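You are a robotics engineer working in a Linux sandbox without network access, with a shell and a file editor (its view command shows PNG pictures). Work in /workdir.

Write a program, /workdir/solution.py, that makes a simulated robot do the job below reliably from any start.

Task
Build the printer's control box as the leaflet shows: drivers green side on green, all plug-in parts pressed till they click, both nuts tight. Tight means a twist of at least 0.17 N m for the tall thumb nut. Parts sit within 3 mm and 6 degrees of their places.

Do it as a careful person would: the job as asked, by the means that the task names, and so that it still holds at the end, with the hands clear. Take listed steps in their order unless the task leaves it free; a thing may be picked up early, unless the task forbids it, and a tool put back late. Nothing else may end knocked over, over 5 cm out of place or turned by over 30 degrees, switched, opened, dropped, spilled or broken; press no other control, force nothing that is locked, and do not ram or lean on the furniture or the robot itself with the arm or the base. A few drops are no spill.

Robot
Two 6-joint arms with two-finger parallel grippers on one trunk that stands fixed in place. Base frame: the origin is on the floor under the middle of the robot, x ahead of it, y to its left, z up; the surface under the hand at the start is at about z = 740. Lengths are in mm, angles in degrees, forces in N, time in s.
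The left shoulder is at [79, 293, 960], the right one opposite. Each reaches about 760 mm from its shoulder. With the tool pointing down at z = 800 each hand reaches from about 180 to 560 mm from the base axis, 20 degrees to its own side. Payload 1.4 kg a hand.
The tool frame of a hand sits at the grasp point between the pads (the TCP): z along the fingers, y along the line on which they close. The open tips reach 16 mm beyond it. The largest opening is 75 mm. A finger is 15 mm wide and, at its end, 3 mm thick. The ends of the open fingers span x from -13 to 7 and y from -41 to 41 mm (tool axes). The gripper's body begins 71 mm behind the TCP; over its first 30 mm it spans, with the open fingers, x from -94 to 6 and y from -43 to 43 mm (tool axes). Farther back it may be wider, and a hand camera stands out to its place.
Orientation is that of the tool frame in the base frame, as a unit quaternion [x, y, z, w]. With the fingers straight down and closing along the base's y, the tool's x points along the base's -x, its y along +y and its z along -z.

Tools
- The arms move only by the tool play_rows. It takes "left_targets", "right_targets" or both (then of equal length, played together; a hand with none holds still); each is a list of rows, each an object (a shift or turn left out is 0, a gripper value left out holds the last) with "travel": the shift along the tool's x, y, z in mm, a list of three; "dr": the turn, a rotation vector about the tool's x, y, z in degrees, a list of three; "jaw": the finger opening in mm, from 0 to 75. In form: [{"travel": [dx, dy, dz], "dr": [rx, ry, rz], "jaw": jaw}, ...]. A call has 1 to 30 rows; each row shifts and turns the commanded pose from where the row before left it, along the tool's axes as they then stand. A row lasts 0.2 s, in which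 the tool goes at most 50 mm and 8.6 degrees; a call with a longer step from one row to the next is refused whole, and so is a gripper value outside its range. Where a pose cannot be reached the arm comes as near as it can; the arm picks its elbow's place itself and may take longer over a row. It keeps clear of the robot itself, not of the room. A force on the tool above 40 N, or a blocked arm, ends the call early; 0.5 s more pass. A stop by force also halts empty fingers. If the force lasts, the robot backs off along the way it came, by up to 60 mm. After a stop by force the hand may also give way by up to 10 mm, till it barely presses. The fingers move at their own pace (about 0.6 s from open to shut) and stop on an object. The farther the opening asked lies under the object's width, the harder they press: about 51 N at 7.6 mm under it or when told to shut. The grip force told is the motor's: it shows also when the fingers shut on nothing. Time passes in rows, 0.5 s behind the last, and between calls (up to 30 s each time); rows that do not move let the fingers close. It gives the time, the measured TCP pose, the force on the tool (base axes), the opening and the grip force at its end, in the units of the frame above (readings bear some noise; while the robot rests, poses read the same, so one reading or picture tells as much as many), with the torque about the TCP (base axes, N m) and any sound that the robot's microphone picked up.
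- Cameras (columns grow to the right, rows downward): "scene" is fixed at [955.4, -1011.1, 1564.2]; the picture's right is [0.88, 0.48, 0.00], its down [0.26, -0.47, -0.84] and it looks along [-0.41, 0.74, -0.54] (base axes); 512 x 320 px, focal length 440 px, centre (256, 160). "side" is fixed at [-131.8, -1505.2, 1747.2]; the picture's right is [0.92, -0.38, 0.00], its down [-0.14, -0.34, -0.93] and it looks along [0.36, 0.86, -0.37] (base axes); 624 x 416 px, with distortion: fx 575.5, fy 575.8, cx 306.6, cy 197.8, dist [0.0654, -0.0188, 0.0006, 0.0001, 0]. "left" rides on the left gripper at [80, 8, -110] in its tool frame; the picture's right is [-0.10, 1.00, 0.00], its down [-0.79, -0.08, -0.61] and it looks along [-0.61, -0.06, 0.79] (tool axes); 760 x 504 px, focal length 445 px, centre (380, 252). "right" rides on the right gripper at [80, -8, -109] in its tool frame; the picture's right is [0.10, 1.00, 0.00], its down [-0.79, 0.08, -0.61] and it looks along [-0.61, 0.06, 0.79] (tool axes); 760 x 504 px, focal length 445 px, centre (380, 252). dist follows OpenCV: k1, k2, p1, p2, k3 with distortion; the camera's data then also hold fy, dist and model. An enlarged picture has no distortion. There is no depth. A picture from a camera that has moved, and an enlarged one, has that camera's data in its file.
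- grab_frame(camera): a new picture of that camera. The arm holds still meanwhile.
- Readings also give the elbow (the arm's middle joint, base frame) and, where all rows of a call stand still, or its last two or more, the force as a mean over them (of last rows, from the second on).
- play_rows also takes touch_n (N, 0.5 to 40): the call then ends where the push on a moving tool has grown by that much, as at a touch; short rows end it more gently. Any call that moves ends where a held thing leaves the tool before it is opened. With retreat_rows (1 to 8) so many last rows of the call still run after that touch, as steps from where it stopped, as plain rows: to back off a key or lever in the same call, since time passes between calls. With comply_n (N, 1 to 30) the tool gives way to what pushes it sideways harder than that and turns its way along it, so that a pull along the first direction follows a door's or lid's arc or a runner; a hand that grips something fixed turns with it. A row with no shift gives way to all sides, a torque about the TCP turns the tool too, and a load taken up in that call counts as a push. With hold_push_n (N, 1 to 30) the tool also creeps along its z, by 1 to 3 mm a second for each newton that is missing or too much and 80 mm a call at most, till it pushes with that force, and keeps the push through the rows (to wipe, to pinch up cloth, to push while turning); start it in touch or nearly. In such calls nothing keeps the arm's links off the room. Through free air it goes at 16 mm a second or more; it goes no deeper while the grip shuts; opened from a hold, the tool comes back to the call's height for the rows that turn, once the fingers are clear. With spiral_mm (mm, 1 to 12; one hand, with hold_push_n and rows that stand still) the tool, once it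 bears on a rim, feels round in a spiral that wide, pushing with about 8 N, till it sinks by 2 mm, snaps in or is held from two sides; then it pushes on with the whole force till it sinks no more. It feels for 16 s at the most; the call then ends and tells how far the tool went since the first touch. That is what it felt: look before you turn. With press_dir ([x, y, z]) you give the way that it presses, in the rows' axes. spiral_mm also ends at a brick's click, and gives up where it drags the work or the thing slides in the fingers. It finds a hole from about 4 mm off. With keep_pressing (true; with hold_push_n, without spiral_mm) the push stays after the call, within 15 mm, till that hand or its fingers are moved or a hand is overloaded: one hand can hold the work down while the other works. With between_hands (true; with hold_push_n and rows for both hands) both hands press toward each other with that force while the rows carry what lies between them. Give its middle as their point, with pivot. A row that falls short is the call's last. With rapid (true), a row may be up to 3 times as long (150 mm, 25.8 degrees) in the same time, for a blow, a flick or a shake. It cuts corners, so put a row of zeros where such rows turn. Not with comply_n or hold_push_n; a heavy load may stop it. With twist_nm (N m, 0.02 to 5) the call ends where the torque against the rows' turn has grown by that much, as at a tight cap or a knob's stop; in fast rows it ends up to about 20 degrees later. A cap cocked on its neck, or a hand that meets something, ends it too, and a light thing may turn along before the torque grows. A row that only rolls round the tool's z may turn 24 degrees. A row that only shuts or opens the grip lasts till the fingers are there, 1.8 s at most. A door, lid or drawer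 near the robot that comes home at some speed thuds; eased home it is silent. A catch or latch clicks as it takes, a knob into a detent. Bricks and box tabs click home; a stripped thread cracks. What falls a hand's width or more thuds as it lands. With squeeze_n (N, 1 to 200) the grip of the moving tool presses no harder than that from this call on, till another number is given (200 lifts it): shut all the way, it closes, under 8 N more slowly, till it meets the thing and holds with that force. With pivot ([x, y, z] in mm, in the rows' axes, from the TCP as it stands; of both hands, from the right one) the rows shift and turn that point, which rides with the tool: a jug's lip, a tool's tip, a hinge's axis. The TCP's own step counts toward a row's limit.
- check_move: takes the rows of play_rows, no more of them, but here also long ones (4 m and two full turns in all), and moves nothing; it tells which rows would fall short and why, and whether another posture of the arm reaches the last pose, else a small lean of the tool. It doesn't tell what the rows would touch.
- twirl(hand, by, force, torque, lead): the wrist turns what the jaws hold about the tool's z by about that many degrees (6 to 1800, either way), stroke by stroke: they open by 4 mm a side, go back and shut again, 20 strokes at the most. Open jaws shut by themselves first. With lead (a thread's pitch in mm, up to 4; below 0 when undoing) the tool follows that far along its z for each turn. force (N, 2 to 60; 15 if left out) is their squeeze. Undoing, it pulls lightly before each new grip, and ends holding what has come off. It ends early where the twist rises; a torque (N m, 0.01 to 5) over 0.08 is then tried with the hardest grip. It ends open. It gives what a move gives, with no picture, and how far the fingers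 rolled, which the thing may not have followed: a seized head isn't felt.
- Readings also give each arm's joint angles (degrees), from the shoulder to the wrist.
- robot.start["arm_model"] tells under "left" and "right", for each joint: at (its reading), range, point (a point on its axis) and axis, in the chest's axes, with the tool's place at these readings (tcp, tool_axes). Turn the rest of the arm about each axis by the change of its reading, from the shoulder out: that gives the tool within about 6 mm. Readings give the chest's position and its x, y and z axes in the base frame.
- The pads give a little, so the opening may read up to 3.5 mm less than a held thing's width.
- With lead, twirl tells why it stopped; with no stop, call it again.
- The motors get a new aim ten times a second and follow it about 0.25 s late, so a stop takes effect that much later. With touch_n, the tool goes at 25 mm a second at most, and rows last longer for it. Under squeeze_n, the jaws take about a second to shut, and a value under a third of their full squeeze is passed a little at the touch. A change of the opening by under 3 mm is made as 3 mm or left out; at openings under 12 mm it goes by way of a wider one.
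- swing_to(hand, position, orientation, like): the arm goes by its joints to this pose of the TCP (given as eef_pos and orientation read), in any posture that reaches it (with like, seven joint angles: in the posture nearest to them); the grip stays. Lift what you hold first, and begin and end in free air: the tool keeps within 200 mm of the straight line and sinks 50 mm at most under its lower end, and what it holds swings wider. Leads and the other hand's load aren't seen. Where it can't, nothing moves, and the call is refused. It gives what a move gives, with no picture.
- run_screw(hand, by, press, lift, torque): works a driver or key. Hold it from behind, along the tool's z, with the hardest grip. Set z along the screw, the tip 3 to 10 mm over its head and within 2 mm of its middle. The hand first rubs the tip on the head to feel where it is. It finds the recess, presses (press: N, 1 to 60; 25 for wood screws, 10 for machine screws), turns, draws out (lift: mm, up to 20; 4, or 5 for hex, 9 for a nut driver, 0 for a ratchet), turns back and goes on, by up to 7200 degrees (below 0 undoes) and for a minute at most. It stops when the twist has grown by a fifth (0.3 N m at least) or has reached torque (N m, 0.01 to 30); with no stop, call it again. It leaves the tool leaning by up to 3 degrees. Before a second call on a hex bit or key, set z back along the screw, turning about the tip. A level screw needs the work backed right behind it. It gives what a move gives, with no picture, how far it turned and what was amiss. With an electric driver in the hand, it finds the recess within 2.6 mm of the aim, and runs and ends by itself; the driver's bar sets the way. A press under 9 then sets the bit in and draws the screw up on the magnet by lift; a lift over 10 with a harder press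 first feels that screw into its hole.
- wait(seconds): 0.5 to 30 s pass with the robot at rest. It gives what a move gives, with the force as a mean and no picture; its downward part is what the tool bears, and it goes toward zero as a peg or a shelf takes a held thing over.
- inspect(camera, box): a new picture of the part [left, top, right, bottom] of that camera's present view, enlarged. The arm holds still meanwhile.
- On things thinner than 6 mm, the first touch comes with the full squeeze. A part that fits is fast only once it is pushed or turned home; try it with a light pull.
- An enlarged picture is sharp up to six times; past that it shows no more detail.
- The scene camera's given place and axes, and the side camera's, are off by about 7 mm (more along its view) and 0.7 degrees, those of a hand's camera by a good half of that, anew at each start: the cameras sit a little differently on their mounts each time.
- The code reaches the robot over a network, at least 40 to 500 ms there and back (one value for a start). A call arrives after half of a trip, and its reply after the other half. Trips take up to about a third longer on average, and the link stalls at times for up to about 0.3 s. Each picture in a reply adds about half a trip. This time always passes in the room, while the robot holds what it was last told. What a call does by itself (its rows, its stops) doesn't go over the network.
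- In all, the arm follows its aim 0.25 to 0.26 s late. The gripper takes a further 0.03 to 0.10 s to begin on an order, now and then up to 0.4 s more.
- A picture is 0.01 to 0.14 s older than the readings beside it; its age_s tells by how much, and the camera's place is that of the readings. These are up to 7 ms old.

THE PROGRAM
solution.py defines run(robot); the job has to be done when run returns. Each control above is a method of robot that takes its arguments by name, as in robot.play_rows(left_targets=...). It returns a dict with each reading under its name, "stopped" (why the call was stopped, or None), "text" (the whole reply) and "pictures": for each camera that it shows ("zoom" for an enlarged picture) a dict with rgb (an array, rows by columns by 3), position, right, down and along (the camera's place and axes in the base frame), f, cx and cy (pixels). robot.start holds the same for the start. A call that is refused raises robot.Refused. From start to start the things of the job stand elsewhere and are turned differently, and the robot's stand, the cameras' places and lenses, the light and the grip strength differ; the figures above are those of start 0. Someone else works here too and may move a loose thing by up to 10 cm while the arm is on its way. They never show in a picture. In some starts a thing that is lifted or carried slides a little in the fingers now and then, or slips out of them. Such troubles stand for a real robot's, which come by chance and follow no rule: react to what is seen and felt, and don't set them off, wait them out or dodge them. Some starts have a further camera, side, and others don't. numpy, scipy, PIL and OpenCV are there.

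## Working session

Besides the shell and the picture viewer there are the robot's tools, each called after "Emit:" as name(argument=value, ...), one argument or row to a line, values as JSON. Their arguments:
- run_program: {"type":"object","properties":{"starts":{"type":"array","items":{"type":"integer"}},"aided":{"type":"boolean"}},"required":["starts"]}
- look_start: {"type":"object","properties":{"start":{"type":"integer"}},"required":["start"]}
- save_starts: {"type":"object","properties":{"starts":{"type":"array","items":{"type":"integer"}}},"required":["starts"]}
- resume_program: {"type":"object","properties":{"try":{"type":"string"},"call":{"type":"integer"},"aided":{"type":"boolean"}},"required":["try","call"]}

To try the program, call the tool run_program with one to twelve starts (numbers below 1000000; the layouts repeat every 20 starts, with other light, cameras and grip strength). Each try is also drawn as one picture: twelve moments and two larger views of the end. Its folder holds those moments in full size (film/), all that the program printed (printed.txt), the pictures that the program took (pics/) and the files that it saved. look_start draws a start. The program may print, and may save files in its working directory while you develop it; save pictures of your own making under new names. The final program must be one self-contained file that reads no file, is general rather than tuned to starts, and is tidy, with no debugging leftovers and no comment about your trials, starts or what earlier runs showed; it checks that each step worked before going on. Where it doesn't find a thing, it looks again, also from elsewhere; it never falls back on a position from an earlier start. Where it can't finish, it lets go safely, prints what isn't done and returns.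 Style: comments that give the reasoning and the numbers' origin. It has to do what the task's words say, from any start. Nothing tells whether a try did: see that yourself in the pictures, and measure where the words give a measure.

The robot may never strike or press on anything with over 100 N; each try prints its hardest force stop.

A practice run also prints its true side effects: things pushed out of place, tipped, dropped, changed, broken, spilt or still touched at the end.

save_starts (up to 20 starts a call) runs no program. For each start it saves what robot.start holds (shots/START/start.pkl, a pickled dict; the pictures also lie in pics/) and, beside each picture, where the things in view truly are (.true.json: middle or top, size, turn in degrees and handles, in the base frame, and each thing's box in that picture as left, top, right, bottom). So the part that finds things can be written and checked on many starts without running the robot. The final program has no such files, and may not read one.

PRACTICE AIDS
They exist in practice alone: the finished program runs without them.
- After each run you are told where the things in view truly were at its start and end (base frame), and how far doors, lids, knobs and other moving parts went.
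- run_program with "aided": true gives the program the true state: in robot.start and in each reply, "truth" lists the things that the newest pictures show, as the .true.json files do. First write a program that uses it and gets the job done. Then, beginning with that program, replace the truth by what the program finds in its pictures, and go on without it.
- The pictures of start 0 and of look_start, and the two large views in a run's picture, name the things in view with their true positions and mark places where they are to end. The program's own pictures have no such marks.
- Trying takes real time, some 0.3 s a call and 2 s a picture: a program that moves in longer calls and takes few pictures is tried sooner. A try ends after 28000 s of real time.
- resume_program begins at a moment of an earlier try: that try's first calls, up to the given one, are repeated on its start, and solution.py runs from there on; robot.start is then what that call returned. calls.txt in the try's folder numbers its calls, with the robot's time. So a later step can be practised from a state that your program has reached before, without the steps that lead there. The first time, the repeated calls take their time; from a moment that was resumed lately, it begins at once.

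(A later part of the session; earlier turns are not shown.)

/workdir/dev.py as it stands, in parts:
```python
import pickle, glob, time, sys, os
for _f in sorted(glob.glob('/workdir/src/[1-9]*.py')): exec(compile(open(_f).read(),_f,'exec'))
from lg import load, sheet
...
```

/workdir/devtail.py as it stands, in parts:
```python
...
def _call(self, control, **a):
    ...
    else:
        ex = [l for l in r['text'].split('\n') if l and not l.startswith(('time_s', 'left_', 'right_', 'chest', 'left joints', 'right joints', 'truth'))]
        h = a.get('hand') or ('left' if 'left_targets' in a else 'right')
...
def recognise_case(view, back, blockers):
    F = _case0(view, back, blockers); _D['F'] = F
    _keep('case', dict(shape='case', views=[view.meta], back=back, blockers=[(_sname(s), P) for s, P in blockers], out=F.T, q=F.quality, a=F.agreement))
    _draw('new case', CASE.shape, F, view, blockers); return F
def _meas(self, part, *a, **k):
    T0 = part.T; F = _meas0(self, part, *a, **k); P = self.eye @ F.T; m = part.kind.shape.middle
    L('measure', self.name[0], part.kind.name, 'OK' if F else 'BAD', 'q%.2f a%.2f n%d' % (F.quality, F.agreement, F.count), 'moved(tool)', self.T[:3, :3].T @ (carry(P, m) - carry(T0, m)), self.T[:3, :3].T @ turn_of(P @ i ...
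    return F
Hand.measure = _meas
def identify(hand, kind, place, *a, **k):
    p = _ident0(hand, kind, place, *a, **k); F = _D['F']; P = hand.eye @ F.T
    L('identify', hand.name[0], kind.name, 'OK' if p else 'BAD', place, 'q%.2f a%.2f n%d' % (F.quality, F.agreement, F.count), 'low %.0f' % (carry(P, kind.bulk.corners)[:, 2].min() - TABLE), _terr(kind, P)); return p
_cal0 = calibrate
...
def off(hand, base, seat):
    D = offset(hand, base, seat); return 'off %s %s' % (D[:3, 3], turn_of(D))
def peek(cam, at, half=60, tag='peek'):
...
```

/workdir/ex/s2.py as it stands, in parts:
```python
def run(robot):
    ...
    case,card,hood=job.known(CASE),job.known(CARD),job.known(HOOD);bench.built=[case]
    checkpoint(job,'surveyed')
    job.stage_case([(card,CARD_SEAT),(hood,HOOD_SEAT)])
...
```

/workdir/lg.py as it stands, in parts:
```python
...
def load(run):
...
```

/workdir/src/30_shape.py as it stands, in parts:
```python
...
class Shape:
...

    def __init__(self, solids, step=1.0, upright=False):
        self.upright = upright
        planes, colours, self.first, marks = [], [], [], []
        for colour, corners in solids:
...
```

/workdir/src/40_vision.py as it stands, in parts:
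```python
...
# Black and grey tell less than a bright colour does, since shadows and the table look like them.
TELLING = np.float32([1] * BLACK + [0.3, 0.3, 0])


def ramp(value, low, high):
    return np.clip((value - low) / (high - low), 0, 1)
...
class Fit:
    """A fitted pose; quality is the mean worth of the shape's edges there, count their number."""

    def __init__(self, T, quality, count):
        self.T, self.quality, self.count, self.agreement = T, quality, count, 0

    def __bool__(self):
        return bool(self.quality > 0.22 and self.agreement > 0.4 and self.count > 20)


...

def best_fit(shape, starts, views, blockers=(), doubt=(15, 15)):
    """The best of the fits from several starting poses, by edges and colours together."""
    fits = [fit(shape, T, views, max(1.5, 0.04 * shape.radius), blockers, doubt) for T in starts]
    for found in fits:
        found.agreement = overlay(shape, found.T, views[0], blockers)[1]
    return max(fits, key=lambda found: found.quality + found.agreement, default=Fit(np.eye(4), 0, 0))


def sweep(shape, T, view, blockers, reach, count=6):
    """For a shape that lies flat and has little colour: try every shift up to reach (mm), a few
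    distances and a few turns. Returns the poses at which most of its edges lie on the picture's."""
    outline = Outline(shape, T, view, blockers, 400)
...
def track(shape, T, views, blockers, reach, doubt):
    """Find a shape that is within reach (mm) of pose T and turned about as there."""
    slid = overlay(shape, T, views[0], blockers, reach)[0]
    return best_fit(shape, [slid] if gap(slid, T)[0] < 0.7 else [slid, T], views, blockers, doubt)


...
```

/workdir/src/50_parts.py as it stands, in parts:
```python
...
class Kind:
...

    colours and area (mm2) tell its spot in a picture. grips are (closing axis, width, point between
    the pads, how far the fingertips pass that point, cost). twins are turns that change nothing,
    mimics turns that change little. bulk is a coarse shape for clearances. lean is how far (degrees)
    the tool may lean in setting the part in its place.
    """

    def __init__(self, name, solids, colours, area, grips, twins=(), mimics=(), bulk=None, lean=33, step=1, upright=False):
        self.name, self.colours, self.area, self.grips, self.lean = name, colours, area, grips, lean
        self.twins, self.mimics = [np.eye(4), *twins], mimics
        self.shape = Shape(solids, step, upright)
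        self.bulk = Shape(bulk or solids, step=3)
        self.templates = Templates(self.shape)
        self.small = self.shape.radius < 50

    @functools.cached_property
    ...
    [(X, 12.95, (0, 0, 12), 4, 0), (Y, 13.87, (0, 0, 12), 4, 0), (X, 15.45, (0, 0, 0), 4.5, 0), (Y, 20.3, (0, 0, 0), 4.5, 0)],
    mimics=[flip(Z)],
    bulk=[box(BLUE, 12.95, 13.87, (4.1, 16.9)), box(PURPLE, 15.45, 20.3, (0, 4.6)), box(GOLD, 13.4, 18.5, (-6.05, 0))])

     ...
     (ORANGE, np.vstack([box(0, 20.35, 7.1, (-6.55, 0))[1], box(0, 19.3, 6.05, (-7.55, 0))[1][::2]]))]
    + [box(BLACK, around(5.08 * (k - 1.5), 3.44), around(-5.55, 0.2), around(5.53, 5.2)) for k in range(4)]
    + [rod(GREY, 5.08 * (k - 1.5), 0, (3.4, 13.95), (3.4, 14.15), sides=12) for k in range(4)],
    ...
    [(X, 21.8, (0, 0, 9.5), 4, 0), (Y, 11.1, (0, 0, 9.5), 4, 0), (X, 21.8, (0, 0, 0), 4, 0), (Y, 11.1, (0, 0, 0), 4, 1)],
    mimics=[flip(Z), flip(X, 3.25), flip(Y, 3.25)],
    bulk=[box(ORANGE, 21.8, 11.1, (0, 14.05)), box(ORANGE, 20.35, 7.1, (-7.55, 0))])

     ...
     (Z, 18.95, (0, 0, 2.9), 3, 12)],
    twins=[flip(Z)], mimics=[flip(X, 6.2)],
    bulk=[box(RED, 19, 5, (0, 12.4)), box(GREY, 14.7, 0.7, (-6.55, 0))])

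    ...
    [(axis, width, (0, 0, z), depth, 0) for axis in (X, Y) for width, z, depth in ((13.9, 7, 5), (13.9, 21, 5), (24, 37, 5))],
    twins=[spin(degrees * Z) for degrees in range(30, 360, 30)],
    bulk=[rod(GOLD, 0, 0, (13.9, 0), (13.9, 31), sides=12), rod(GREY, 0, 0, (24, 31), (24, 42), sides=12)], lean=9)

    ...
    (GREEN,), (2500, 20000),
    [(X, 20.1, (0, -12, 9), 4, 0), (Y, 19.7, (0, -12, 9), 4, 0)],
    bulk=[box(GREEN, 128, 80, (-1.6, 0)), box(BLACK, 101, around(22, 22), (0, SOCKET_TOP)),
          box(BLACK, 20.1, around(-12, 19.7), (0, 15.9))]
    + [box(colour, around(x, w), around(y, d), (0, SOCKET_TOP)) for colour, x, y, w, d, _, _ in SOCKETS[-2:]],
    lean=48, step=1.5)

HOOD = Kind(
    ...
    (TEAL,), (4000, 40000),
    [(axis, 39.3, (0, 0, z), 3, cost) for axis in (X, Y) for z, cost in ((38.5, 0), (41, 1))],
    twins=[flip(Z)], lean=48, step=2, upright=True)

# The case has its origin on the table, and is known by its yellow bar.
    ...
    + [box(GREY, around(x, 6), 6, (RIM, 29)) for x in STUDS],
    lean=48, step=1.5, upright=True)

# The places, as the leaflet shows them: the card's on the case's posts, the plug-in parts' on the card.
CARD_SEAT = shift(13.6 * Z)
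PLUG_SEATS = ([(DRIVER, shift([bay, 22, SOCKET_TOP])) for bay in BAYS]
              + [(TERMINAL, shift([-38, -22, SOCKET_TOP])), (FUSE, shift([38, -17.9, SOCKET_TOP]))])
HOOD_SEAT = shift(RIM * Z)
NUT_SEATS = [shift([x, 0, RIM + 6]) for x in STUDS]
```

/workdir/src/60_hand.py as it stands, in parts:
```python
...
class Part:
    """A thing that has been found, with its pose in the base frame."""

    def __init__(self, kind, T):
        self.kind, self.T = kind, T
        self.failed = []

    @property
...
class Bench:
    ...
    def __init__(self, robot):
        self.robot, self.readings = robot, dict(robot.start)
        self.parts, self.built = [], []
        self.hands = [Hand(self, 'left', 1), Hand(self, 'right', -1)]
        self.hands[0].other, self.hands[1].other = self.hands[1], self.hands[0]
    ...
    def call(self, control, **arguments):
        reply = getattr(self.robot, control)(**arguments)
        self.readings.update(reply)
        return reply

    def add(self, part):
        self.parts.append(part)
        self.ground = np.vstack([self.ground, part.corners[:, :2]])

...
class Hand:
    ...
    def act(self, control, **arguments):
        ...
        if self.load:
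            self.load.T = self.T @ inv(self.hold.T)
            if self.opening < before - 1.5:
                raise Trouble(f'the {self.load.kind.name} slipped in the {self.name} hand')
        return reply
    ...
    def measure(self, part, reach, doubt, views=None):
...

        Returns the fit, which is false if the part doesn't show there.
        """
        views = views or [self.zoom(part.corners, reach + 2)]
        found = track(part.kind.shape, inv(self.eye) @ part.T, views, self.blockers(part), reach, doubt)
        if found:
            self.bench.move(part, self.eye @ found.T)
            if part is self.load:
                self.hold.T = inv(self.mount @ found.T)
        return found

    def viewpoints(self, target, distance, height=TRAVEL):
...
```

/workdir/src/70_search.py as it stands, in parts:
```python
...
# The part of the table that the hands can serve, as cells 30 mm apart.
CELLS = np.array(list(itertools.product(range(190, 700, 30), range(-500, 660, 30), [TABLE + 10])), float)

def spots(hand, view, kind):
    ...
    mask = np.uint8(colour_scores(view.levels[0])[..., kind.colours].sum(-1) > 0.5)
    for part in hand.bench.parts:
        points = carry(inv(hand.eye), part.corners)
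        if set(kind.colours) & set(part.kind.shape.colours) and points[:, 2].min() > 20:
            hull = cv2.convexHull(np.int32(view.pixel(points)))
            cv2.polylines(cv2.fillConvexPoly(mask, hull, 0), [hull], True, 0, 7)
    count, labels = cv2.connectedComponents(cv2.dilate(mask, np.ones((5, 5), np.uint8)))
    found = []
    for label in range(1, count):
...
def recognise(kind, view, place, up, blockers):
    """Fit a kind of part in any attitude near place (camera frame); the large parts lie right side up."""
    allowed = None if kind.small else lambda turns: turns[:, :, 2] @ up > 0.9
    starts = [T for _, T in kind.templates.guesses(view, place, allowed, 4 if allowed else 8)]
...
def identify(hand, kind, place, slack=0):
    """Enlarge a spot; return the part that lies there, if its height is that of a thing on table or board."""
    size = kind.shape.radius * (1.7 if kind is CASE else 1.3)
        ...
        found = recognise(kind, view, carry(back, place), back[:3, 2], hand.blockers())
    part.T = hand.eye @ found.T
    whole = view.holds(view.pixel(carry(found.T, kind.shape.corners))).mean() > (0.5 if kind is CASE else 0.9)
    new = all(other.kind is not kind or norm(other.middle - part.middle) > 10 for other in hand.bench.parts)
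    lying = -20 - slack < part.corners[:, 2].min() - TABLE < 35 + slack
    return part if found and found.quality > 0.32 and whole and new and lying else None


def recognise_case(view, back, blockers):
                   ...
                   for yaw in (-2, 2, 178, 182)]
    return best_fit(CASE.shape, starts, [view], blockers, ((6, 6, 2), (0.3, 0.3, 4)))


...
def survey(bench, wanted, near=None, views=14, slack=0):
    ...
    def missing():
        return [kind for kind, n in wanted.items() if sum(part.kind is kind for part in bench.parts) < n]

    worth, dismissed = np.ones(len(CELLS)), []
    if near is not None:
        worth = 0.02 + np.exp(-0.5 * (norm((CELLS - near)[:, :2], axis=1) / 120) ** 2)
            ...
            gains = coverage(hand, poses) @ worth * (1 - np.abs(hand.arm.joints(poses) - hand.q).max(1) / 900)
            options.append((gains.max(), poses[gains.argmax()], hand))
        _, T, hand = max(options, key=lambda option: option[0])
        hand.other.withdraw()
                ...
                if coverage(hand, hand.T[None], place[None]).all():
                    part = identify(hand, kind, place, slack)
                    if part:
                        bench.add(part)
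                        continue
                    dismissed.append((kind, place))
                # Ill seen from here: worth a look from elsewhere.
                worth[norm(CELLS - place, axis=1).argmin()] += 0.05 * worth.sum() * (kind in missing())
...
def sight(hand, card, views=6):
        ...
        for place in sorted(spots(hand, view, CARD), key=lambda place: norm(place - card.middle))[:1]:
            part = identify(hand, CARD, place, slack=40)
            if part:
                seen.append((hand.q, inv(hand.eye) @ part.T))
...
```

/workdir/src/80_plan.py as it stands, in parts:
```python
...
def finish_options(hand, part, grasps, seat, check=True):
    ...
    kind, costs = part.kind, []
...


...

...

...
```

View /workdir/v/a.png

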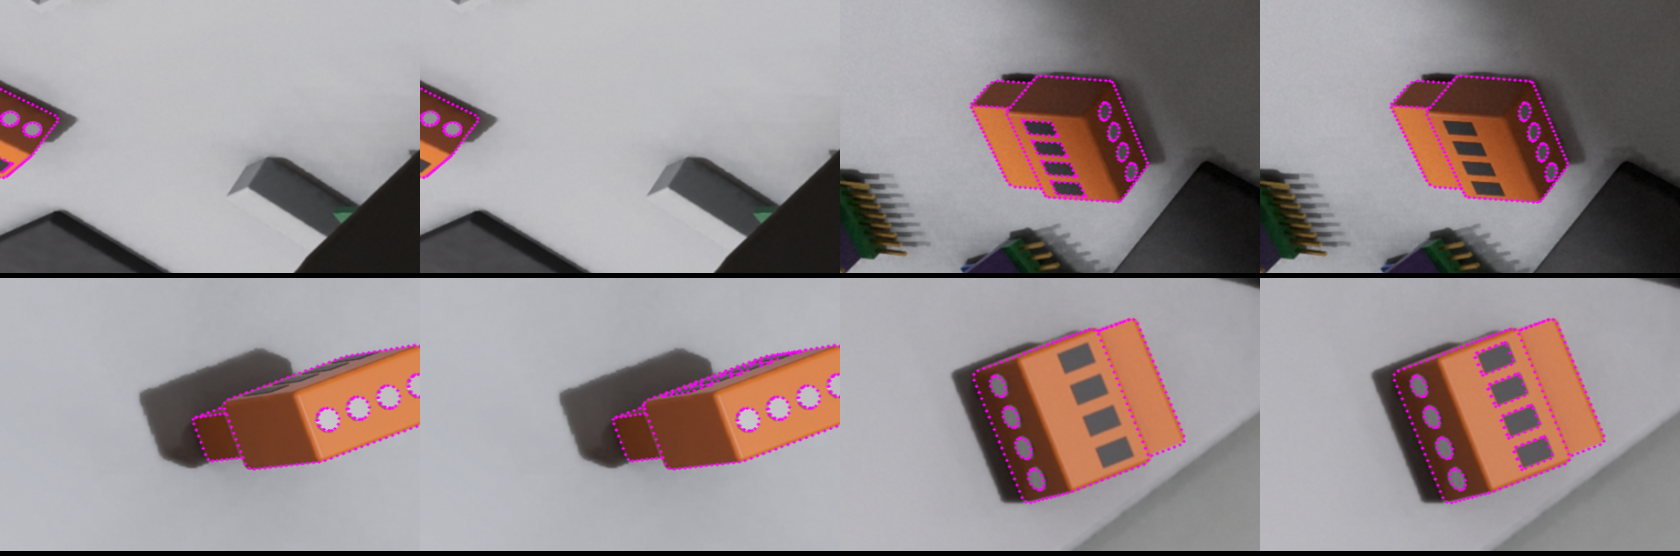

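```bash
cd /workdir; export OMP_NUM_THREADS=1; cp -r src /tmp/src_ctx3; python - <<'EOF'
def edit(p,*pairs):
    p='/workdir/src/'+p;s=open(p).read()
    for a,b in pairs:
        assert s.count(a)==1,(p,a,s.count(a));s=s.replace(a,b)
    open(p,'w').write(s)
edit('30_shape.py',
('''    def __init__(self, solids, step=1.0, upright=False):
        self.upright = upright
''','''    def __init__(self, solids, step=1.0, upright=False):
        self.solids, self.upright = solids, upright
'''))
edit('40_vision.py',
('''    """A fitted pose; quality is the mean worth of the shape's edges there, count their number."""

    def __init__(self, T, quality, count):
        self.T, self.quality, self.count, self.agreement = T, quality, count, 0

    def __bool__(self):
        return bool(self.quality > 0.22 and self.agreement > 0.4 and self.count > 20)
''','''    """A fitted pose. quality is the mean worth of the shape's edges there, count their number,
    agreement the share of its area that has the right colour."""

    def __init__(self, T, quality, count):
        self.T, self.quality, self.count, self.agreement = T, quality, count, 0

    @property
    def score(self):
        return self.quality + self.agreement
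'''),
('''def best_fit(shape, starts, views, blockers=(), doubt=(15, 15)):
    """The best of the fits from several starting poses, by edges and colours together."""
    fits = [fit(shape, T, views, max(1.5, 0.04 * shape.radius), blockers, doubt) for T in starts]
    for found in fits:
        found.agreement = overlay(shape, found.T, views[0], blockers)[1]
    return max(fits, key=lambda found: found.quality + found.agreement, default=Fit(np.eye(4), 0, 0))
''','''def best_fit(shape, starts, views, blockers=(), doubt=(15, 15), spread=None):
    """The best of the fits from several starting poses, by edges and colours together."""
    fits = [fit(shape, T, views, spread or max(1.5, 0.04 * shape.radius), blockers, doubt) for T in starts]
    for found in fits:
        found.agreement = overlay(shape, found.T, views[0], blockers)[1]
    return max(fits, key=lambda found: found.score, default=Fit(np.eye(4), 0, 0))
'''),
('def sweep(shape, T, view, blockers, reach, count=6):\n    """For a shape that lies flat and has little colour: try every shift up to reach (mm), a few\n    distances and a few turns. Returns the poses at which most of its edges lie on the picture\'s."""',
 'def sweep(shape, T, view, blockers, reach, count=4):\n    """A large shape has many edges side by side, and a fit may catch on the wrong ones. So try every shift up\n    to reach (mm), at some distances and turns; return the poses with the most edges on the picture\'s."""'),
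('''    slid = overlay(shape, T, views[0], blockers, reach)[0]
    return best_fit(shape, [slid] if gap(slid, T)[0] < 0.7 else [slid, T], views, blockers, doubt)
''','''    if shape.radius < LARGE:
        slid = overlay(shape, T, views[0], blockers, reach)[0]
        return best_fit(shape, [slid] if gap(slid, T)[0] < 0.7 else [slid, T], views, blockers, doubt)
    starts = sweep(shape, T, views[0], blockers, reach) + [fit(shape, T, views, 4, blockers, doubt).T]
    return best_fit(shape, starts, views, blockers, doubt, spread=1.2)
'''),
('''TELLING = np.float32([1] * BLACK + [0.3, 0.3, 0])
''','''TELLING = np.float32([1] * BLACK + [0.3, 0.3, 0])
# Card, hood and case have a larger radius than this, the other parts a smaller one.
LARGE = 50
'''))
edit('50_parts.py',
('''    colours and area (mm2) tell its spot in a picture. grips are (closing axis, width, point between
    the pads, how far the fingertips pass that point, cost). twins are turns that change nothing,
    mimics turns that change little. bulk is a coarse shape for clearances. lean is how far (degrees)
    the tool may lean in setting the part in its place.
    """

    def __init__(self, name, solids, colours, area, grips, twins=(), mimics=(), bulk=None, lean=33, step=1, upright=False):
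        self.name, self.colours, self.area, self.grips, self.lean = name, colours, area, grips, lean
        self.twins, self.mimics = [np.eye(4), *twins], mimics
        self.shape = Shape(solids, step, upright)
        self.bulk = Shape(bulk or solids, step=3)
        self.templates = Templates(self.shape)
        self.small = self.shape.radius < 50
''','''    colours, area  tell its spot in a picture (mm2).
    grips          are (closing axis, width, point between the pads, how far the tips pass it, cost).
    foot, entry    a corner of what has to find its holes, and how high the part rests if that misses.
    twins, mimics  are turns that change nothing, and turns that change little.
    handed         it would go in either way round, but only one is right.
    bulk           is a coarse shape for clearances.
    lean           is how far (degrees) the tool may lean in setting the part in its place.
    least          is the edge quality that a true fit has at the least; more edges, more chance hits.
    """

    def __init__(self, name, solids, colours, area, grips, foot=(0, 0, 0), entry=0, twins=(), mimics=(),
                 handed=False, bulk=None, lean=33, least=0.25, step=1, upright=False):
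        self.name, self.colours, self.area, self.grips = name, colours, area, grips
        self.feet, self.entry = np.array([[x, y, 1] for x in (-1, 1) for y in (-1, 1)]) * foot, entry
        self.twins, self.mimics, self.handed = [np.eye(4), *twins], mimics, handed
        self.lean, self.least = lean, least
        self.shape = Shape(solids, step, upright)
        self.bulk = Shape(bulk or solids, step=3)
        self.templates = Templates(self.shape)
        self.small = self.shape.radius < LARGE

    def accepts(self, found):
        return found.quality > self.least and found.agreement > 0.48 and found.count > 20
'''),
('''    mimics=[flip(Z)],
''','''    foot=(6.35, 8.9, -6.05), entry=6.05, mimics=[flip(Z)], handed=True,
'''),
('[box(BLACK, around(5.08 * (k - 1.5), 3.44)','[box(GREY, around(5.08 * (k - 1.5), 3.44)'),
('''    mimics=[flip(Z), flip(X, 3.25), flip(Y, 3.25)],
''','''    foot=(9.7, 3, -7.55), entry=7.55, mimics=[flip(Z), flip(X, 3.25), flip(Y, 3.25)], handed=True,
'''),
('''    twins=[flip(Z)], mimics=[flip(X, 6.2)],
''','''    foot=(7.3, 0, -6.55), entry=6.55, twins=[flip(Z)], mimics=[flip(X, 6.2)],
'''),
('''    twins=[spin(degrees * Z) for degrees in range(30, 360, 30)],
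''','''    entry=9, twins=[spin(degrees * Z) for degrees in range(30, 360, 30)],
'''),
('''    [(X, 20.1, (0, -12, 9), 4, 0), (Y, 19.7, (0, -12, 9), 4, 0)],
''','''    [(X, 20.1, (0, -12, 9), 4, 0), (Y, 19.7, (0, -12, 9), 4, 3)],
    foot=(59, 35, -1.6), entry=6,
'''),
('    lean=48, step=1.5)\n','    lean=48, least=0.3, step=1.5)\n'),
('''    [(axis, 39.3, (0, 0, z), 3, cost) for axis in (X, Y) for z, cost in ((38.5, 0), (41, 1))],
    twins=[flip(Z)], lean=48, step=2, upright=True)
''','''    [(axis, 39.3, (0, 0, z), 3, cost + more) for axis, cost in ((X, 0), (Y, 3)) for z, more in ((38.5, 0), (41, 1))],
    foot=(86, 0, 0), entry=15, twins=[flip(Z)], lean=48, least=0.36, step=2, upright=True)
'''),
('    lean=48, step=1.5, upright=True)\n','    lean=48, least=0.38, step=1.5, upright=True)\n'),
('''# The places, as the leaflet shows them: the card's on the case's posts, the plug-in parts' on the card.
CARD_SEAT = shift(13.6 * Z)
PLUG_SEATS = ([(DRIVER, shift([bay, 22, SOCKET_TOP])) for bay in BAYS]
              + [(TERMINAL, shift([-38, -22, SOCKET_TOP])), (FUSE, shift([38, -17.9, SOCKET_TOP]))])
HOOD_SEAT = shift(RIM * Z)
NUT_SEATS = [shift([x, 0, RIM + 6]) for x in STUDS]
''','''# The leaflet's steps in their order: which part goes on which, and its seat there.
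CARD_SEAT, HOOD_SEAT, NUT_SEATS = shift(13.6 * Z), shift(RIM * Z), [shift([x, 0, 6]) for x in STUDS]
STEPS = ([(CARD, CASE, CARD_SEAT)]
         + [(DRIVER, CARD, shift([bay, 22, SOCKET_TOP])) for bay in BAYS]
         + [(TERMINAL, CARD, shift([-38, -22, SOCKET_TOP])), (FUSE, CARD, shift([38, -17.9, SOCKET_TOP]))]
         + [(HOOD, CASE, HOOD_SEAT)]
         + [(NUT, HOOD, seat) for seat in NUT_SEATS])
'''))
edit('60_hand.py',
('''    """A thing that has been found, with its pose in the base frame."""

    def __init__(self, kind, T):
        self.kind, self.T = kind, T
        self.failed = []
''','''    """A thing that has been found, with its pose in the base frame and the grasps that failed on it."""

    def __init__(self, kind, T):
        self.kind, self.T = kind, T
        self.failed, self.lost, self.votes = [], False, 0

    def vote(self, found, view, blockers):
        """Which way round a part is shows only in a few colours, so all its pictures get a say."""
        if self.kind.handed:
            self.votes += found.agreement - overlay(self.kind.shape, found.T @ flip(Z), view, blockers)[1]
            if self.votes < 0:
                self.votes, found.T = -self.votes, found.T @ flip(Z)
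'''),
('''        self.parts, self.built = [], []
''','''        self.parts, self.built, self.heard = [], [], ''
        self.random = np.random.default_rng(0)
'''),
('''        reply = getattr(self.robot, control)(**arguments)
        self.readings.update(reply)
''','''        try:
            reply = getattr(self.robot, control)(**arguments)
        except self.robot.Refused as refusal:
            raise Trouble(f'{control} was refused: {refusal}')
        self.readings.update(reply)
        self.heard += ''.join(line for line in reply['text'].splitlines() if line.startswith('heard'))
'''),
('''            self.load.T = self.T @ inv(self.hold.T)
            if self.opening < before - 1.5:
''','''            self.bench.move(self.load, self.T @ inv(self.hold.T))
            if self.opening < before - 1.5:
'''),
('''        Returns the fit, which is false if the part doesn't show there.
        """
        views = views or [self.zoom(part.corners, reach + 2)]
        found = track(part.kind.shape, inv(self.eye) @ part.T, views, self.blockers(part), reach, doubt)
        if found:
            self.bench.move(part, self.eye @ found.T)
            if part is self.load:
                self.hold.T = inv(self.mount @ found.T)
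        return found
''','''        Tells whether the part shows there.
        """
        views, blockers = views or [self.zoom(part.corners, reach + 2)], self.blockers(part)
        if part in self.bench.built:
            doubt = doubt[0], (1, 1, doubt[1])
        found = track(part.kind.shape, inv(self.eye) @ part.T, views, blockers, reach, doubt)
        return self.note(part, found, views[0], blockers)

    def note(self, part, found, view, blockers):
        if not part.kind.accepts(found):
            return False
        part.vote(found, view, blockers)
        self.bench.move(part, self.eye @ found.T)
        if part is self.load:
            self.hold = Grasp(inv(self.mount @ found.T), self.hold.width, self.hold.depth)
        return True
'''))
edit('70_search.py',
('range(190, 700, 30)','range(130, 700, 30)'),
('''    for part in hand.bench.parts:
        points = carry(inv(hand.eye), part.corners)
        if set(kind.colours) & set(part.kind.shape.colours) and points[:, 2].min() > 20:
            hull = cv2.convexHull(np.int32(view.pixel(points)))
            cv2.polylines(cv2.fillConvexPoly(mask, hull, 0), [hull], True, 0, 7)
''','''    for part in hand.bench.parts:
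        for colour, corners in part.kind.shape.solids:
            points = carry(inv(hand.eye) @ part.T, corners)
            if colour in kind.colours and points[:, 2].min() > 20 and not part.lost:
                hull = cv2.convexHull(np.int32(view.pixel(points)))
                cv2.polylines(cv2.fillConvexPoly(mask, hull, 0), [hull], True, 0, 7 if part.kind is kind else 13)
'''),
('''    """Enlarge a spot; return the part that lies there, if its height is that of a thing on table or board."""''',
 '''    """Enlarge a spot. Returns the new part that lies there and its score, or None and 0.

    Its size in the picture tells its distance, so prints and things on the floor come out at a wrong height.
    """'''),
('''    part.T = hand.eye @ found.T
    whole = view.holds(view.pixel(carry(found.T, kind.shape.corners))).mean() > (0.5 if kind is CASE else 0.9)
    new = all(other.kind is not kind or norm(other.middle - part.middle) > 10 for other in hand.bench.parts)
    lying = -20 - slack < part.corners[:, 2].min() - TABLE < 35 + slack
    return part if found and found.quality > 0.32 and whole and new and lying else None
''','''    if not hand.note(part, found, view, hand.blockers()):
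        return None, 0
    whole = view.holds(view.pixel(carry(found.T, kind.shape.corners))).mean() > (0.5 if kind is CASE else 0.9)
    known = any(other.kind is kind and not other.lost
                and norm(other.middle - part.middle) < (20 if gap(other.T, part.T)[1] < 12 and other in hand.bench.built else 10)
                for other in hand.bench.parts)
    lying = -20 - slack < part.corners[:, 2].min() - TABLE < 45 + slack
    return (part, found.score) if found.quality > 0.3 and whole and lying and not known else (None, 0)
'''),
('''    return best_fit(CASE.shape, starts, [view], blockers, ((6, 6, 2), (0.3, 0.3, 4)))
''','''    rough = best_fit(CASE.shape, starts, [view], blockers, ((6, 6, 2), (0.3, 0.3, 4)))
    return track(CASE.shape, rough.T, [view], blockers, 8, (4, (0.5, 0.5, 2))) if starts else rough
'''),
('''        return [kind for kind, n in wanted.items() if sum(part.kind is kind for part in bench.parts) < n]

    worth, dismissed = np.ones(len(CELLS)), []
''','''        return [kind for kind, n in wanted.items() if sum(part.kind is kind and not part.lost for part in bench.parts) < n]

    worth, dismissed, doubtful = np.ones(len(CELLS)), [], []
'''),
('''            options.append((gains.max(), poses[gains.argmax()], hand))
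''','''            # A little chance in the choice, so that a second search doesn't repeat the first.
            gains *= bench.random.uniform(0.9, 1, len(gains))
            options.append((gains.max(), poses[gains.argmax()], hand))
'''),
('''                    part = identify(hand, kind, place, slack)
                    if part:
                        bench.add(part)
                        continue
                    dismissed.append((kind, place))
''','''                    part, score = identify(hand, kind, place, slack)
                    # A weak find counts only when a second view has it at the same place.
                    if part and (score > 1.1 or any(other.kind is kind and norm(other.middle - part.middle) < 12
                                                    and gap(eye, hand.eye)[0] > 40 for other, eye in doubtful)):
                        bench.add(part)
                        continue
                    if part:
                        doubtful.append((part, hand.eye))
                    else:
                        dismissed.append((kind, place))
'''),
('''            part = identify(hand, CARD, place, slack=40)
''','''            part, _ = identify(hand, CARD, place, slack=40)
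'''))
edit('80_plan.py',
('''    """For each grasp, the cost of setting the part on its seat with it, and the seat's best twin."""''',
 '''    """For each grasp, the cost of setting the part on its seat with it, and the best of the part's twins."""'''),
('''[seat @ kind.twins[i] for i in np.argmin(costs, axis=0)]''','''[kind.twins[i] for i in np.argmin(costs, axis=0)]'''),
('''min(finish_options(hand, nut, axial, T @ seat, False)[0][0] for hand in bench.hands).clip(0, 30)
                          for seat in NUT_SEATS)
''','''min(finish_options(hand, nut, axial, T @ HOOD_SEAT @ seat, False)[0][0]
                              for hand in bench.hands).clip(0, 30) for seat in NUT_SEATS)

    def shoving(way):
        points = np.vstack([part.corners for part in bench.parts if part not in bench.built])
        least = min(CASE.bulk.clearance(carry(inv(T), points * [1, 1, 0] + (TABLE + 7) * Z)).min() for T in way)
        return min(0.7 * over(22, least), 20)
'''),
('''    for goal_x, yaw in itertools.product({min(x, 390), min(x, 430)}, range(-180, 180, 15)):''','''    for goal_x, yaw in itertools.product({min(x, 390), min(x, 420), min(x, 450)}, range(-180, 180, 15)):'''),
('''        way = [blend(case.T, goal, share) @ grasps for share in (0.25, 0.5, 0.75, 1)]
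        costs = {hand: picks[hand, case] + reach_cost(hand, *way) for hand in bench.hands}
''','''        way = [blend(case.T, goal, share) for share in np.linspace(0.1, 1, 10)]
        costs = {hand: picks[hand, case] + reach_cost(hand, *(T @ grasps for T in way)) for hand in bench.hands}
'''),
('''3 + costs[hand].min() + abs(yaw) / 45, work''','''3 + costs[hand].min() + abs(yaw) / 45 + shoving(way), work'''))
EOF
cat > src/85_skills.py <<'EOF'


# ---------------------------------------------------------------------------
# Skills: taking, passing, and setting in
# ---------------------------------------------------------------------------

def close_in(hand, part, grasp):
    """Bring the open fingers round a part in steps. After each the part is measured anew by this
    hand's own camera, so the arm's errors drop out."""
    hand.travel(part.T @ grasp.T @ shift(-STANDOFF * Z))
    hand.set_jaws(grasp.width + 2 * PLAY)
    passed, seen = part is hand.other.load, 0
    for back in (STANDOFF, 24, 9):
        hand.settle(part.T @ grasp.T @ shift(-back * Z), 1.5 if back > 20 else 0.8, tries=2)
        before = part.T
        shows = hand.measure(part, 4 if seen else 14, (3 if seen else 8, 3 if passed or seen else 8))
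        seen += shows
        if gap(before, part.T)[1] > 12 or back < STANDOFF and not seen or back < 20 and not shows and seen < 2:
            raise Trouble(f'the {part.kind.name} is not as it was')
    hand.settle(part.T @ grasp.T @ shift(-4 * Z), 0.6, tries=3)
    hand.settle(part.T @ grasp.T, 0.8, tries=2)


def grip(hand, part, grasp):
    """Shut the fingers. The pads give by up to 3.5 mm; they centre the part and line it up."""
    hand.set_jaws(0)
    if not max(grasp.width - 4.5, 0.8) < hand.opening < grasp.width + 2:
        raise Trouble(f'the {hand.name} hand missed the {part.kind.name}')
    T, axis = inv(part.T) @ hand.T @ shift(12 * Z), np.round(grasp.T[:3, 1])
    middle = carry(grasp.T, 12 * Z)
    T = pose(align(T[:3, 1], axis) @ T[:3, :3], T[:3, 3] + axis * ((middle - T[:3, 3]) @ axis))
    hand.load, hand.hold = part, Grasp(T @ shift(-12 * Z), grasp.width, grasp.depth)


def let_go(hand, opening, back=STANDOFF):
    hand.load = None
    hand.set_jaws(opening)
    hand.follow([hand.T @ shift(-back * Z)], pace=12)


def take(hand, part, grasp):
    """Grip a part that lies or that the other hand holds. If that fails, back off; the part may have moved."""
    try:
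        close_in(hand, part, grasp)
        grip(hand, part, grasp)
    except Trouble:
        part.failed.append(grasp)
        part.lost = part is not hand.other.load
        let_go(hand, max(hand.opening, grasp.width) + 2 * PLAY)
        raise


def check_load(hand):
    """Measure how the load sits in the fingers. It may have swung far round, or the light may spoil
    the picture; then look for it in any attitude, and turn the hand a little."""
    part = hand.load
    for _ in range(3):
        view, blockers, back = hand.zoom(part.corners, 12), hand.blockers(part), inv(hand.eye)
        if hand.measure(part, 8, (4, 10), [view]):
            return
        found = recognise(part.kind, view, carry(back, part.middle), None, blockers)
        held = part.kind.bulk.clearance(carry(inv(hand.mount @ found.T), [12 * Z]))[0] < 6
        if held and found.score > 1 and hand.note(part, found, view, blockers):
            return
        hand.travel(hand.T @ spin(25 * np.sign(hand.q[5]) * hand.arm.side * Z))
    raise Trouble(f'the {part.kind.name} does not show in the {hand.name} hand')


def lift(hand):
    hand.follow([shift(25 * Z) @ hand.T], pace=10)
    hand.follow([hand.kept_out(hand.T, hand.extent)])


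def pick(hand, part, grasp):
    hand.other.withdraw()
    take(hand, part, grasp)
    lift(hand)
    check_load(hand)


def hand_over(giver, grasp, T):
    """The giver holds its load out at pose T, and the other hand takes it with this grasp."""
    taker, part = giver.other, giver.load
    taker.withdraw()
    giver.travel(T)
    giver.settle(T, 3, tries=1)
    planned = giver.hold
    check_load(giver)
    if gap(planned.T, giver.hold.T)[1] > 10 or not np.isfinite(pass_costs([giver.hold], [grasp], spare=-1)).all():
        raise Trouble(f'the {part.kind.name} has slid in the {giver.name} hand')
    take(taker, part, grasp)
    let_go(giver, giver.hold.width + 2 * PLAY, STANDOFF + 15)
    giver.withdraw()
    check_load(taker)


def push(hand, force, rows=5):
    """Bear straight down with this force (N); through free air the tool goes about 16 mm a second."""
    stopped = hand.play([{}] * rows, hold_push_n=force, press_dir=(-hand.T[2, :3]).tolist())['stopped']
    if stopped:
        raise Trouble(f'the {hand.name} hand was stopped: {stopped}')


def release(hand):
    """Let the bent arm relax before opening, lest it spring aside and take the part along."""
    push(hand, 2)
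    hand.play([{}] * 5, comply_n=1)
    let_go(hand, hand.hold.width + 2 * PLAY)


def misfit(part, base, seat):
    """How far the part's feet are off their places sideways, and how high the highest of them is."""
    feet = part.kind.feet
    off = carry(inv(base.T @ seat) @ part.T, feet) - feet
    return norm(off[:, :2], axis=1).max(), off[:, 2].max()


def compare(hand, base, seat, reach):
    """Measure the load and what it goes on through the same lens, so that the camera's errors cancel."""
    part, before = hand.load, hand.hold.T
    near = hand.zoom(np.vstack([part.corners, carry(base.T @ seat, part.kind.bulk.corners)]), 4)
    if not hand.measure(part, 4, (2, 4), [near]):
        check_load(hand)
    if gap(before, hand.hold.T)[1] > 15:
        raise Trouble(f'the {part.kind.name} has turned in the {hand.name} hand')
    views = [hand.zoom(base.corners, reach + 2)] + [near] * part.kind.small
    return hand.measure(base, reach, (reach / 2, 2), views)


def insert(hand, base, seat):
    """Lower the load until its feet are in their holes.

    Each move of the soft arm ends up to a millimetre off, about the play that the feet have, and the
    arm is too soft to slide them sideways. So aim, touch down lightly, and on a miss lift and aim anew.
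    """
    part, kind = hand.load, hand.load.kind

    def hover(height):
        return base.T @ seat @ shift((kind.entry + height) * Z) @ hand.hold.T

    hand.other.withdraw()
    hand.travel(hover(32))
    seen = compare(hand, base, seat, 14)
    hand.follow([hover(16)], pace=10)
    seen += compare(hand, base, seat, 6 if seen else 14)
    # A large part may hide the case; that has been measured just before.
    if not seen and kind.small:
        base.lost = True
        raise Trouble(f'the {base.kind.name} is not where it was')
    for peck in range(10):
        hand.follow([hover(7)], pace=10)
        compare(hand, base, seat, 4)
        for height in (5.5, 4.5, 3.5, 3, 3, 3, 3, 3, 3):
            hand.follow([hover(height)], pace=10)
            sideways, high = misfit(part, base, seat)
            L('aim', height, '%.1f' % sideways, off(hand, base, seat))  #D
            if sideways < 0.6 and high < kind.entry + 5.5:
                break
        push(hand, 4, rows=5 + int(kind.entry / 2))
        compare(hand, base, seat, 4)
        L('peck', peck, kind.name, '%.1f %.1f' % misfit(part, base, seat), off(hand, base, seat), 'votes %.2f' % part.votes)  #D
        if misfit(part, base, seat)[1] < kind.entry - (0.8 if kind is NUT else 2.7):
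            return
        hand.follow([shift(8 * Z) @ hand.T], pace=10)
    base.lost = True
    raise Trouble(f'the {kind.name} does not find its place')


def press_home(hand):
    """Push harder and harder, up to the 30 N that the tool allows, until the part clicks."""
    for force in (12, 19, 25, 30, 30):
        if 'snap' in hand.bench.heard:
            break
        push(hand, force)
    if 'snap' not in hand.bench.heard:
        push(hand, 2)
        raise Trouble(f'the {hand.load.kind.name} does not click')


def sits(hand, part, base, seat):
    """Whether the part, let go, shows on its seat: well within the task's 3 mm and 6 degrees."""
    hand.measure(base, 8, (4, 2))
    if not hand.measure(part, 8, (4, 4)):
        return False
    distance, degrees = gap(base.T @ seat, part.T)
    L('sits', part.kind.name, '%.1f %.1f' % (distance, degrees), (inv(base.T @ seat) @ part.T)[:3, 3], turn_of(inv(base.T @ seat) @ part.T))  #D
    return distance < 2.6 and degrees < (5 if part.kind.small else 2)
EOF
cat > src/90_job.py <<'EOF'


# ---------------------------------------------------------------------------
# The job
# ---------------------------------------------------------------------------

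WANTED = {CASE: 1, CARD: 1, HOOD: 1, DRIVER: 4, TERMINAL: 1, FUSE: 1, NUT: 2}


class Job:
    TRIES = 8

    def __init__(self, robot):
        self.bench, self.done = Bench(robot), 0

    def known(self, kind):
        """The parts of a kind that have been found; if none is loose, look for more first."""
        bench = self.bench
        if all(part in bench.built for part in bench.parts if part.kind is kind):
            survey(bench, {kind: sum(part.kind is kind for part in bench.parts) + 1})
        parts = [part for part in bench.parts if part.kind is kind and part not in bench.built]
        if not parts:
            raise Trouble(f'no {kind.name} is to be found')
        return parts

    def built(self, kind):
        return next(part for part in self.bench.built if part.kind is kind)

    def find_again(self, part):
        """Search for a lost part, first near where it was. The box is told by its uppermost large part."""
        bench = self.bench
        if part in bench.built:
            part.lost = False
            part = [other for other in bench.built if not other.kind.small][-1]
            part.lost = True
        count = sum(other.kind is part.kind and not other.lost for other in bench.parts)
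        if survey(bench, {part.kind: count + 1}, near=part.middle):
            raise Trouble(f'the {part.kind.name} is not to be found again')
        found = bench.parts.pop()
        twin = min(part.kind.twins, key=lambda twin: gap(found.T @ twin, part.T)[1])
        if max(gap(found.T @ twin, part.T)) > 20:
            part.failed = []
        bench.move(part, found.T @ twin)
        part.lost, part.votes = False, found.votes

    def put_aside(self, hand):
        """Set the load down on the freest ground that this hand reaches, and let go."""
        bench, part = self.bench, hand.load
        places = CELLS[(CELLS[:, 0] > 370) & (CELLS[:, 0] < bench.ground[:, 0].max() - 60) & (np.abs(CELLS[:, 1]) < 330)]
        taken = np.vstack([carry(other.T, other.kind.bulk.points) for other in bench.parts if other is not part])
        free = np.minimum(norm(places[:, None, :2] - taken[:, :2], axis=2).min(1), part.kind.shape.radius + 60)
        turns = ATTITUDES[tilt_of(ATTITUDES) < 25]
        poses = stack(np.tile(turns, (len(places), 1, 1)), np.repeat(places + 40 * Z, len(turns), axis=0))
        tipped = tilt_of(poses @ inv(hand.hold.T) @ flip(X)) * (not part.kind.small)
        T = poses[(reach_cost(hand, poses) + tilt_of(poses) / 5 + tipped - np.repeat(free, len(turns))).argmin()]
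        hand.other.withdraw()
        hand.travel(shift((TABLE + 35 - carry(T, hand.extent)[:, 2].min()) * Z) @ T)
        push(hand, 3, rows=25)
        part.lost = True
        release(hand)

    def recover(self):
        """After trouble, make sure of what the hands hold and of where the parts are."""
        for hand in self.bench.hands:
            if hand.load and hand.opening < 0.8:
                hand.load.lost, hand.load = True, None
            if hand.load:
                lift(hand)
                try:
                    check_load(hand)
                except Trouble:
                    self.put_aside(hand)
        for part in [part for part in self.bench.parts if part.lost]:
            if part.lost:
                self.find_again(part)

    def attempt(self, step, *arguments):
        for tries in range(self.TRIES):
            try:
                if tries or any(part.lost for part in self.bench.parts):
                    self.recover()
                return step(*arguments)
            except Trouble as trouble:
                print(f'Trouble: {trouble}')
                L('TROUBLE', trouble)  #D
        raise Trouble(f'gave up after {self.TRIES} tries')

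    def stage_case(self):
        """The hands can point straight down only near the robot. Pull the case there by an ear, if need be."""
        bench = self.bench
        bench.built = bench.built or self.known(CASE)
        case, loads = self.built(CASE), [(self.known(CARD)[0], CARD_SEAT), (self.known(HOOD)[0], HOOD_SEAT)]
        for moves in range(3):
            options = case_options(bench, case, loads)
            move, work, hand, i, goal = min(options, key=lambda option: option[0] * (1 + 2 * moves) + option[1])
            L('stage', options[0][1], move, work, hand and hand.name, goal[:3, 3], heading(goal[:3, 0]))  #D
            if hand is None:
                return
            hand.other.withdraw()
            take(hand, case, Grasp(pick_options(hand, case)[1][i], CASE.grasps[i].width))
            start, held = case.T, inv(case.T) @ hand.T
            goal = shift((start - goal)[2, 3] * Z) @ goal
            n = int(max(gap(start, goal)[0] / 12, gap(start, goal)[1] / 4)) + 1
            way = [blend(start, goal, (k + 1) / n) for k in range(n)]
            try:
                hand.follow([T @ held for T in way], pace=20)
                hand.settle(goal @ held, 4, tries=1)
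                hand.play([{}] * 5, comply_n=1)
            finally:
                # Whatever lay close to the way may have been pushed along.
                for part in bench.parts:
                    part.lost |= min(CASE.bulk.clearance(carry(inv(T), part.corners)).min() for T in way) < 15
                case.lost = True
                let_go(hand, 50)
            self.recover()

    def rehearse(self, hand, base, T):
        """A large part will hide the case. So measure that now, with the empty hand just over pose T."""
        hand.other.withdraw()
        hand.travel(shift(40 * Z) @ T)
        hand.set_jaws(75)
        inner = self.bench.built[1:2]
        if not all(hand.measure(part, 14, (8, 3)) for part in inner or [base]):
            base.lost = True
            raise Trouble(f'the {base.kind.name} is not where it was')
        hand.measure(base, 3, (2, 1))

    def pick_best(self, kind, base, seat):
        """Pick the part, hand and grasp that lead to the seat most easily."""
        bench, options = self.bench, []
        for part in self.known(kind):
            to_go = costs_to_go(bench, part, base.T @ seat)
            for hand in bench.hands:
                costs, poses = pick_options(hand, part)
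                i = (costs + to_go[hand]).argmin()
                options.append((costs[i] + to_go[hand][i], hand, part, Grasp(poses[i], kind.grasps[i].width)))
        cost, hand, part, grasp = min(options, key=lambda option: option[0])
        if not np.isfinite(cost):
            part.lost = True
            raise Trouble(f'no way shows to take the {kind.name}')
        L('pick', kind.name, '%.1f' % cost, hand.name, part.middle, desc(grasp))  #D
        if not kind.small:
            twin = finish_options(hand, part, [grasp], base.T @ seat)[1][0]
            self.rehearse(hand, base, base.T @ seat @ twin @ grasp.T)
        pick(hand, part, grasp)
        return hand

    def fetch(self, kind, base, seat):
        """Get a part into a hand, held so that it can be set in. Returns the hand, and the seat as the part fits it."""
        bench = self.bench
        hand = next((hand for hand in bench.hands if hand.load), None) or self.pick_best(kind, base, seat)
        part = hand.load
        for _ in range(5):
            costs, twins = finish_options(hand, part, [hand.hold], base.T @ seat)
            onward = np.full(1, np.inf)
            if kind.small:
                onward = pass_costs([hand.hold], kind.grasps)[0] + costs_to_go(bench, part, base.T @ seat)[hand.other]
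                onward += [6 * sum(map(grasp.resembles, part.failed)) for grasp in kind.grasps]
            L('holding', desc(hand.hold), 'finish %.1f onward %.1f' % (costs[0], onward.min()))  #D
            if np.isfinite(costs[0]) and costs[0] <= onward.min():
                return hand, seat @ twins[0]
            poses, options = meeting_poses(hand), [(np.inf, None, None)]
            for i in np.argsort(onward)[:min(16, np.isfinite(onward).sum())]:
                cost, T = meeting(hand, poses, inv(hand.hold.T) @ kind.grasps[i].T)
                options.append((onward[i] + cost, kind.grasps[i], T))
            cost, grasp, T = min(options, key=lambda option: option[0])
            if grasp is None:
                break
            L('pass %.1f' % cost, desc(grasp), T[:3, 3], T[:3, 2] * 100)  #D
            hand_over(hand, grasp, T)
            hand = hand.other
        self.put_aside(hand)
        raise Trouble(f'the {kind.name} could not be turned in the hands')

    def install(self, kind, base_kind, seat):
        bench, base = self.bench, self.built(base_kind)
        hand, seat = self.fetch(kind, base, seat)
        checkpoint(self, 'holding ' + kind.name)  #D
        part, bench.heard = hand.load, ''
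        insert(hand, base, seat)
        checkpoint(self, 'inserted ' + kind.name)  #D
        if kind is NUT:
            screw_on(hand)
        elif kind.small:
            press_home(hand)
        release(hand)
        if not sits(hand, part, base, seat) and not kind.small:
            part.lost = True
            raise Trouble(f'the {kind.name} does not sit in its place')
        part.T = base.T @ seat
        bench.built.append(part)

    def build(self):
        if not self.bench.built:  #D
            self.attempt(calibrate_on_card, self.bench)
            self.attempt(survey, self.bench, WANTED)
            checkpoint(self, 'surveyed')  #D
            self.attempt(self.stage_case)
            checkpoint(self, 'staged')  #D
        for step in STEPS[self.done:]:
            self.attempt(self.install, *step)
            self.done += 1
            checkpoint(self, 'done %d' % self.done)  #D
EOF
python - <<'EOF'
p='/workdir/src/80_plan.py';s=open(p).read()
s=s.replace("def pass_costs(gives, takes):","def pass_costs(gives, takes, spare=0.8):").replace("(least > 0.8) & (apart < 167)","(least > spare) & (apart < 167)")
open(p,'w').write(s)
p='/workdir/src/70_search.py';s=open(p).read()
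s=s.replace('''the large parts lie right side up."""
    allowed = None if kind.small else''','''a large part that lies is right side up."""
    allowed = None if kind.small or up is None else''')
open(p,'w').write(s)
p='/workdir/devtail.py';s=open(p).read()
s=s.replace("T0 = part.T; F = _meas0(self, part, *a, **k); P","T0 = part.T; ok = _meas0(self, part, *a, **k); F = _D['F']; P").replace("'OK' if F else 'BAD'","'OK' if ok else 'BAD'").replace("_terr(part.kind, P))\n    return F","_terr(part.kind, P), 'v%.2f' % part.votes if part.kind.handed else '')\n    return ok")
s=s.replace("'OK' if p else 'BAD'","'OK' if p[0] else 'BAD'").replace("D = offset(hand, base, seat)","D = inv(base.T @ seat) @ hand.load.T")
s=s.replace("'right joints', 'truth'))","'right joints', 'truth', 'head pan'))")
s=s.replace("_keep('case', dict(","_keep('case', dict(") 
open(p,'w').write(s)
EOF
cat > mk.sh <<'EOF'
#!/bin/bash
# mk.sh [experiment]: builds solution.py from src (+ harness + experiment)
cd /workdir
if [ -z "$1" ]; then cat src/*.py | grep -v '#D$' > solution.py; else cat src/*.py devtail.py "$@" > solution.py; fi
python -m pyflakes solution.py 2>/dev/null | head; python -c "import ast;ast.parse(open('solution.py').read())"
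EOF
cat >> dev.py <<'EOF'
def L(*a): pass
EOF
cat > ex/j1.py <<'EOF'
def screw_on(hand): raise KeyboardInterrupt
def run(robot):
    _D['robot']=robot
    job=Job(robot)
    try: job.build()
    except KeyboardInterrupt: pass
    except Trouble as t: print('stopped',t)
    print('done',job.done,_D['n'],job.bench.readings['time_s'],round(_tm.time()-_D['t0']),round(_tm.process_time()))
EOF
./mk.sh ex/j1.py; cat fake.py | head -50
```

```text
"""A kinematic stand-in with blank pictures, to catch plain bugs and to time the planning."""
import pickle,numpy as np
class Fake:
    class Refused(Exception): pass
    def __init__(s,G,start=0):
        s.G=G;s.start=pickle.load(open(f'/workdir/shots/{start}/start.pkl','rb'));s.r={k:v for k,v in s.start.items() if k!='pictures'};s.r.update(text='',stopped=None)
    def play_rows(s,**k):
        G=s.G
        for h in('left','right'):
            T=G['pose'](G['Rotation'].from_quat(s.r[h+'_orientation']).as_matrix(),s.r[h+'_eef_pos'])
            rows=k.get(h+'_targets',[]);assert len(rows)<=30
            for r in rows:
                assert np.linalg.norm(r.get('travel',[0]))<=50 and np.linalg.norm(r.get('dr',[0]))<=8.6
                T=T@G['pose'](G['turn'](r.get('dr',[0,0,0])),r.get('travel',[0,0,0]));s.r['time_s']+=.2
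                if 'jaw' in r:s.r[h+'_grip_width']=r['jaw']
            s.r[h+'_orientation']=G['Rotation'].from_matrix(T[:3,:3]).as_quat();s.r[h+'_eef_pos']=T[:3,3]
        return dict(s.r)
    def grab_frame(s,camera): return dict(s.r,pictures={camera:s.start['pictures'][camera]})
    def inspect(s,camera,box): return dict(s.r,pictures={'zoom':s.start['pictures'][camera]})
```

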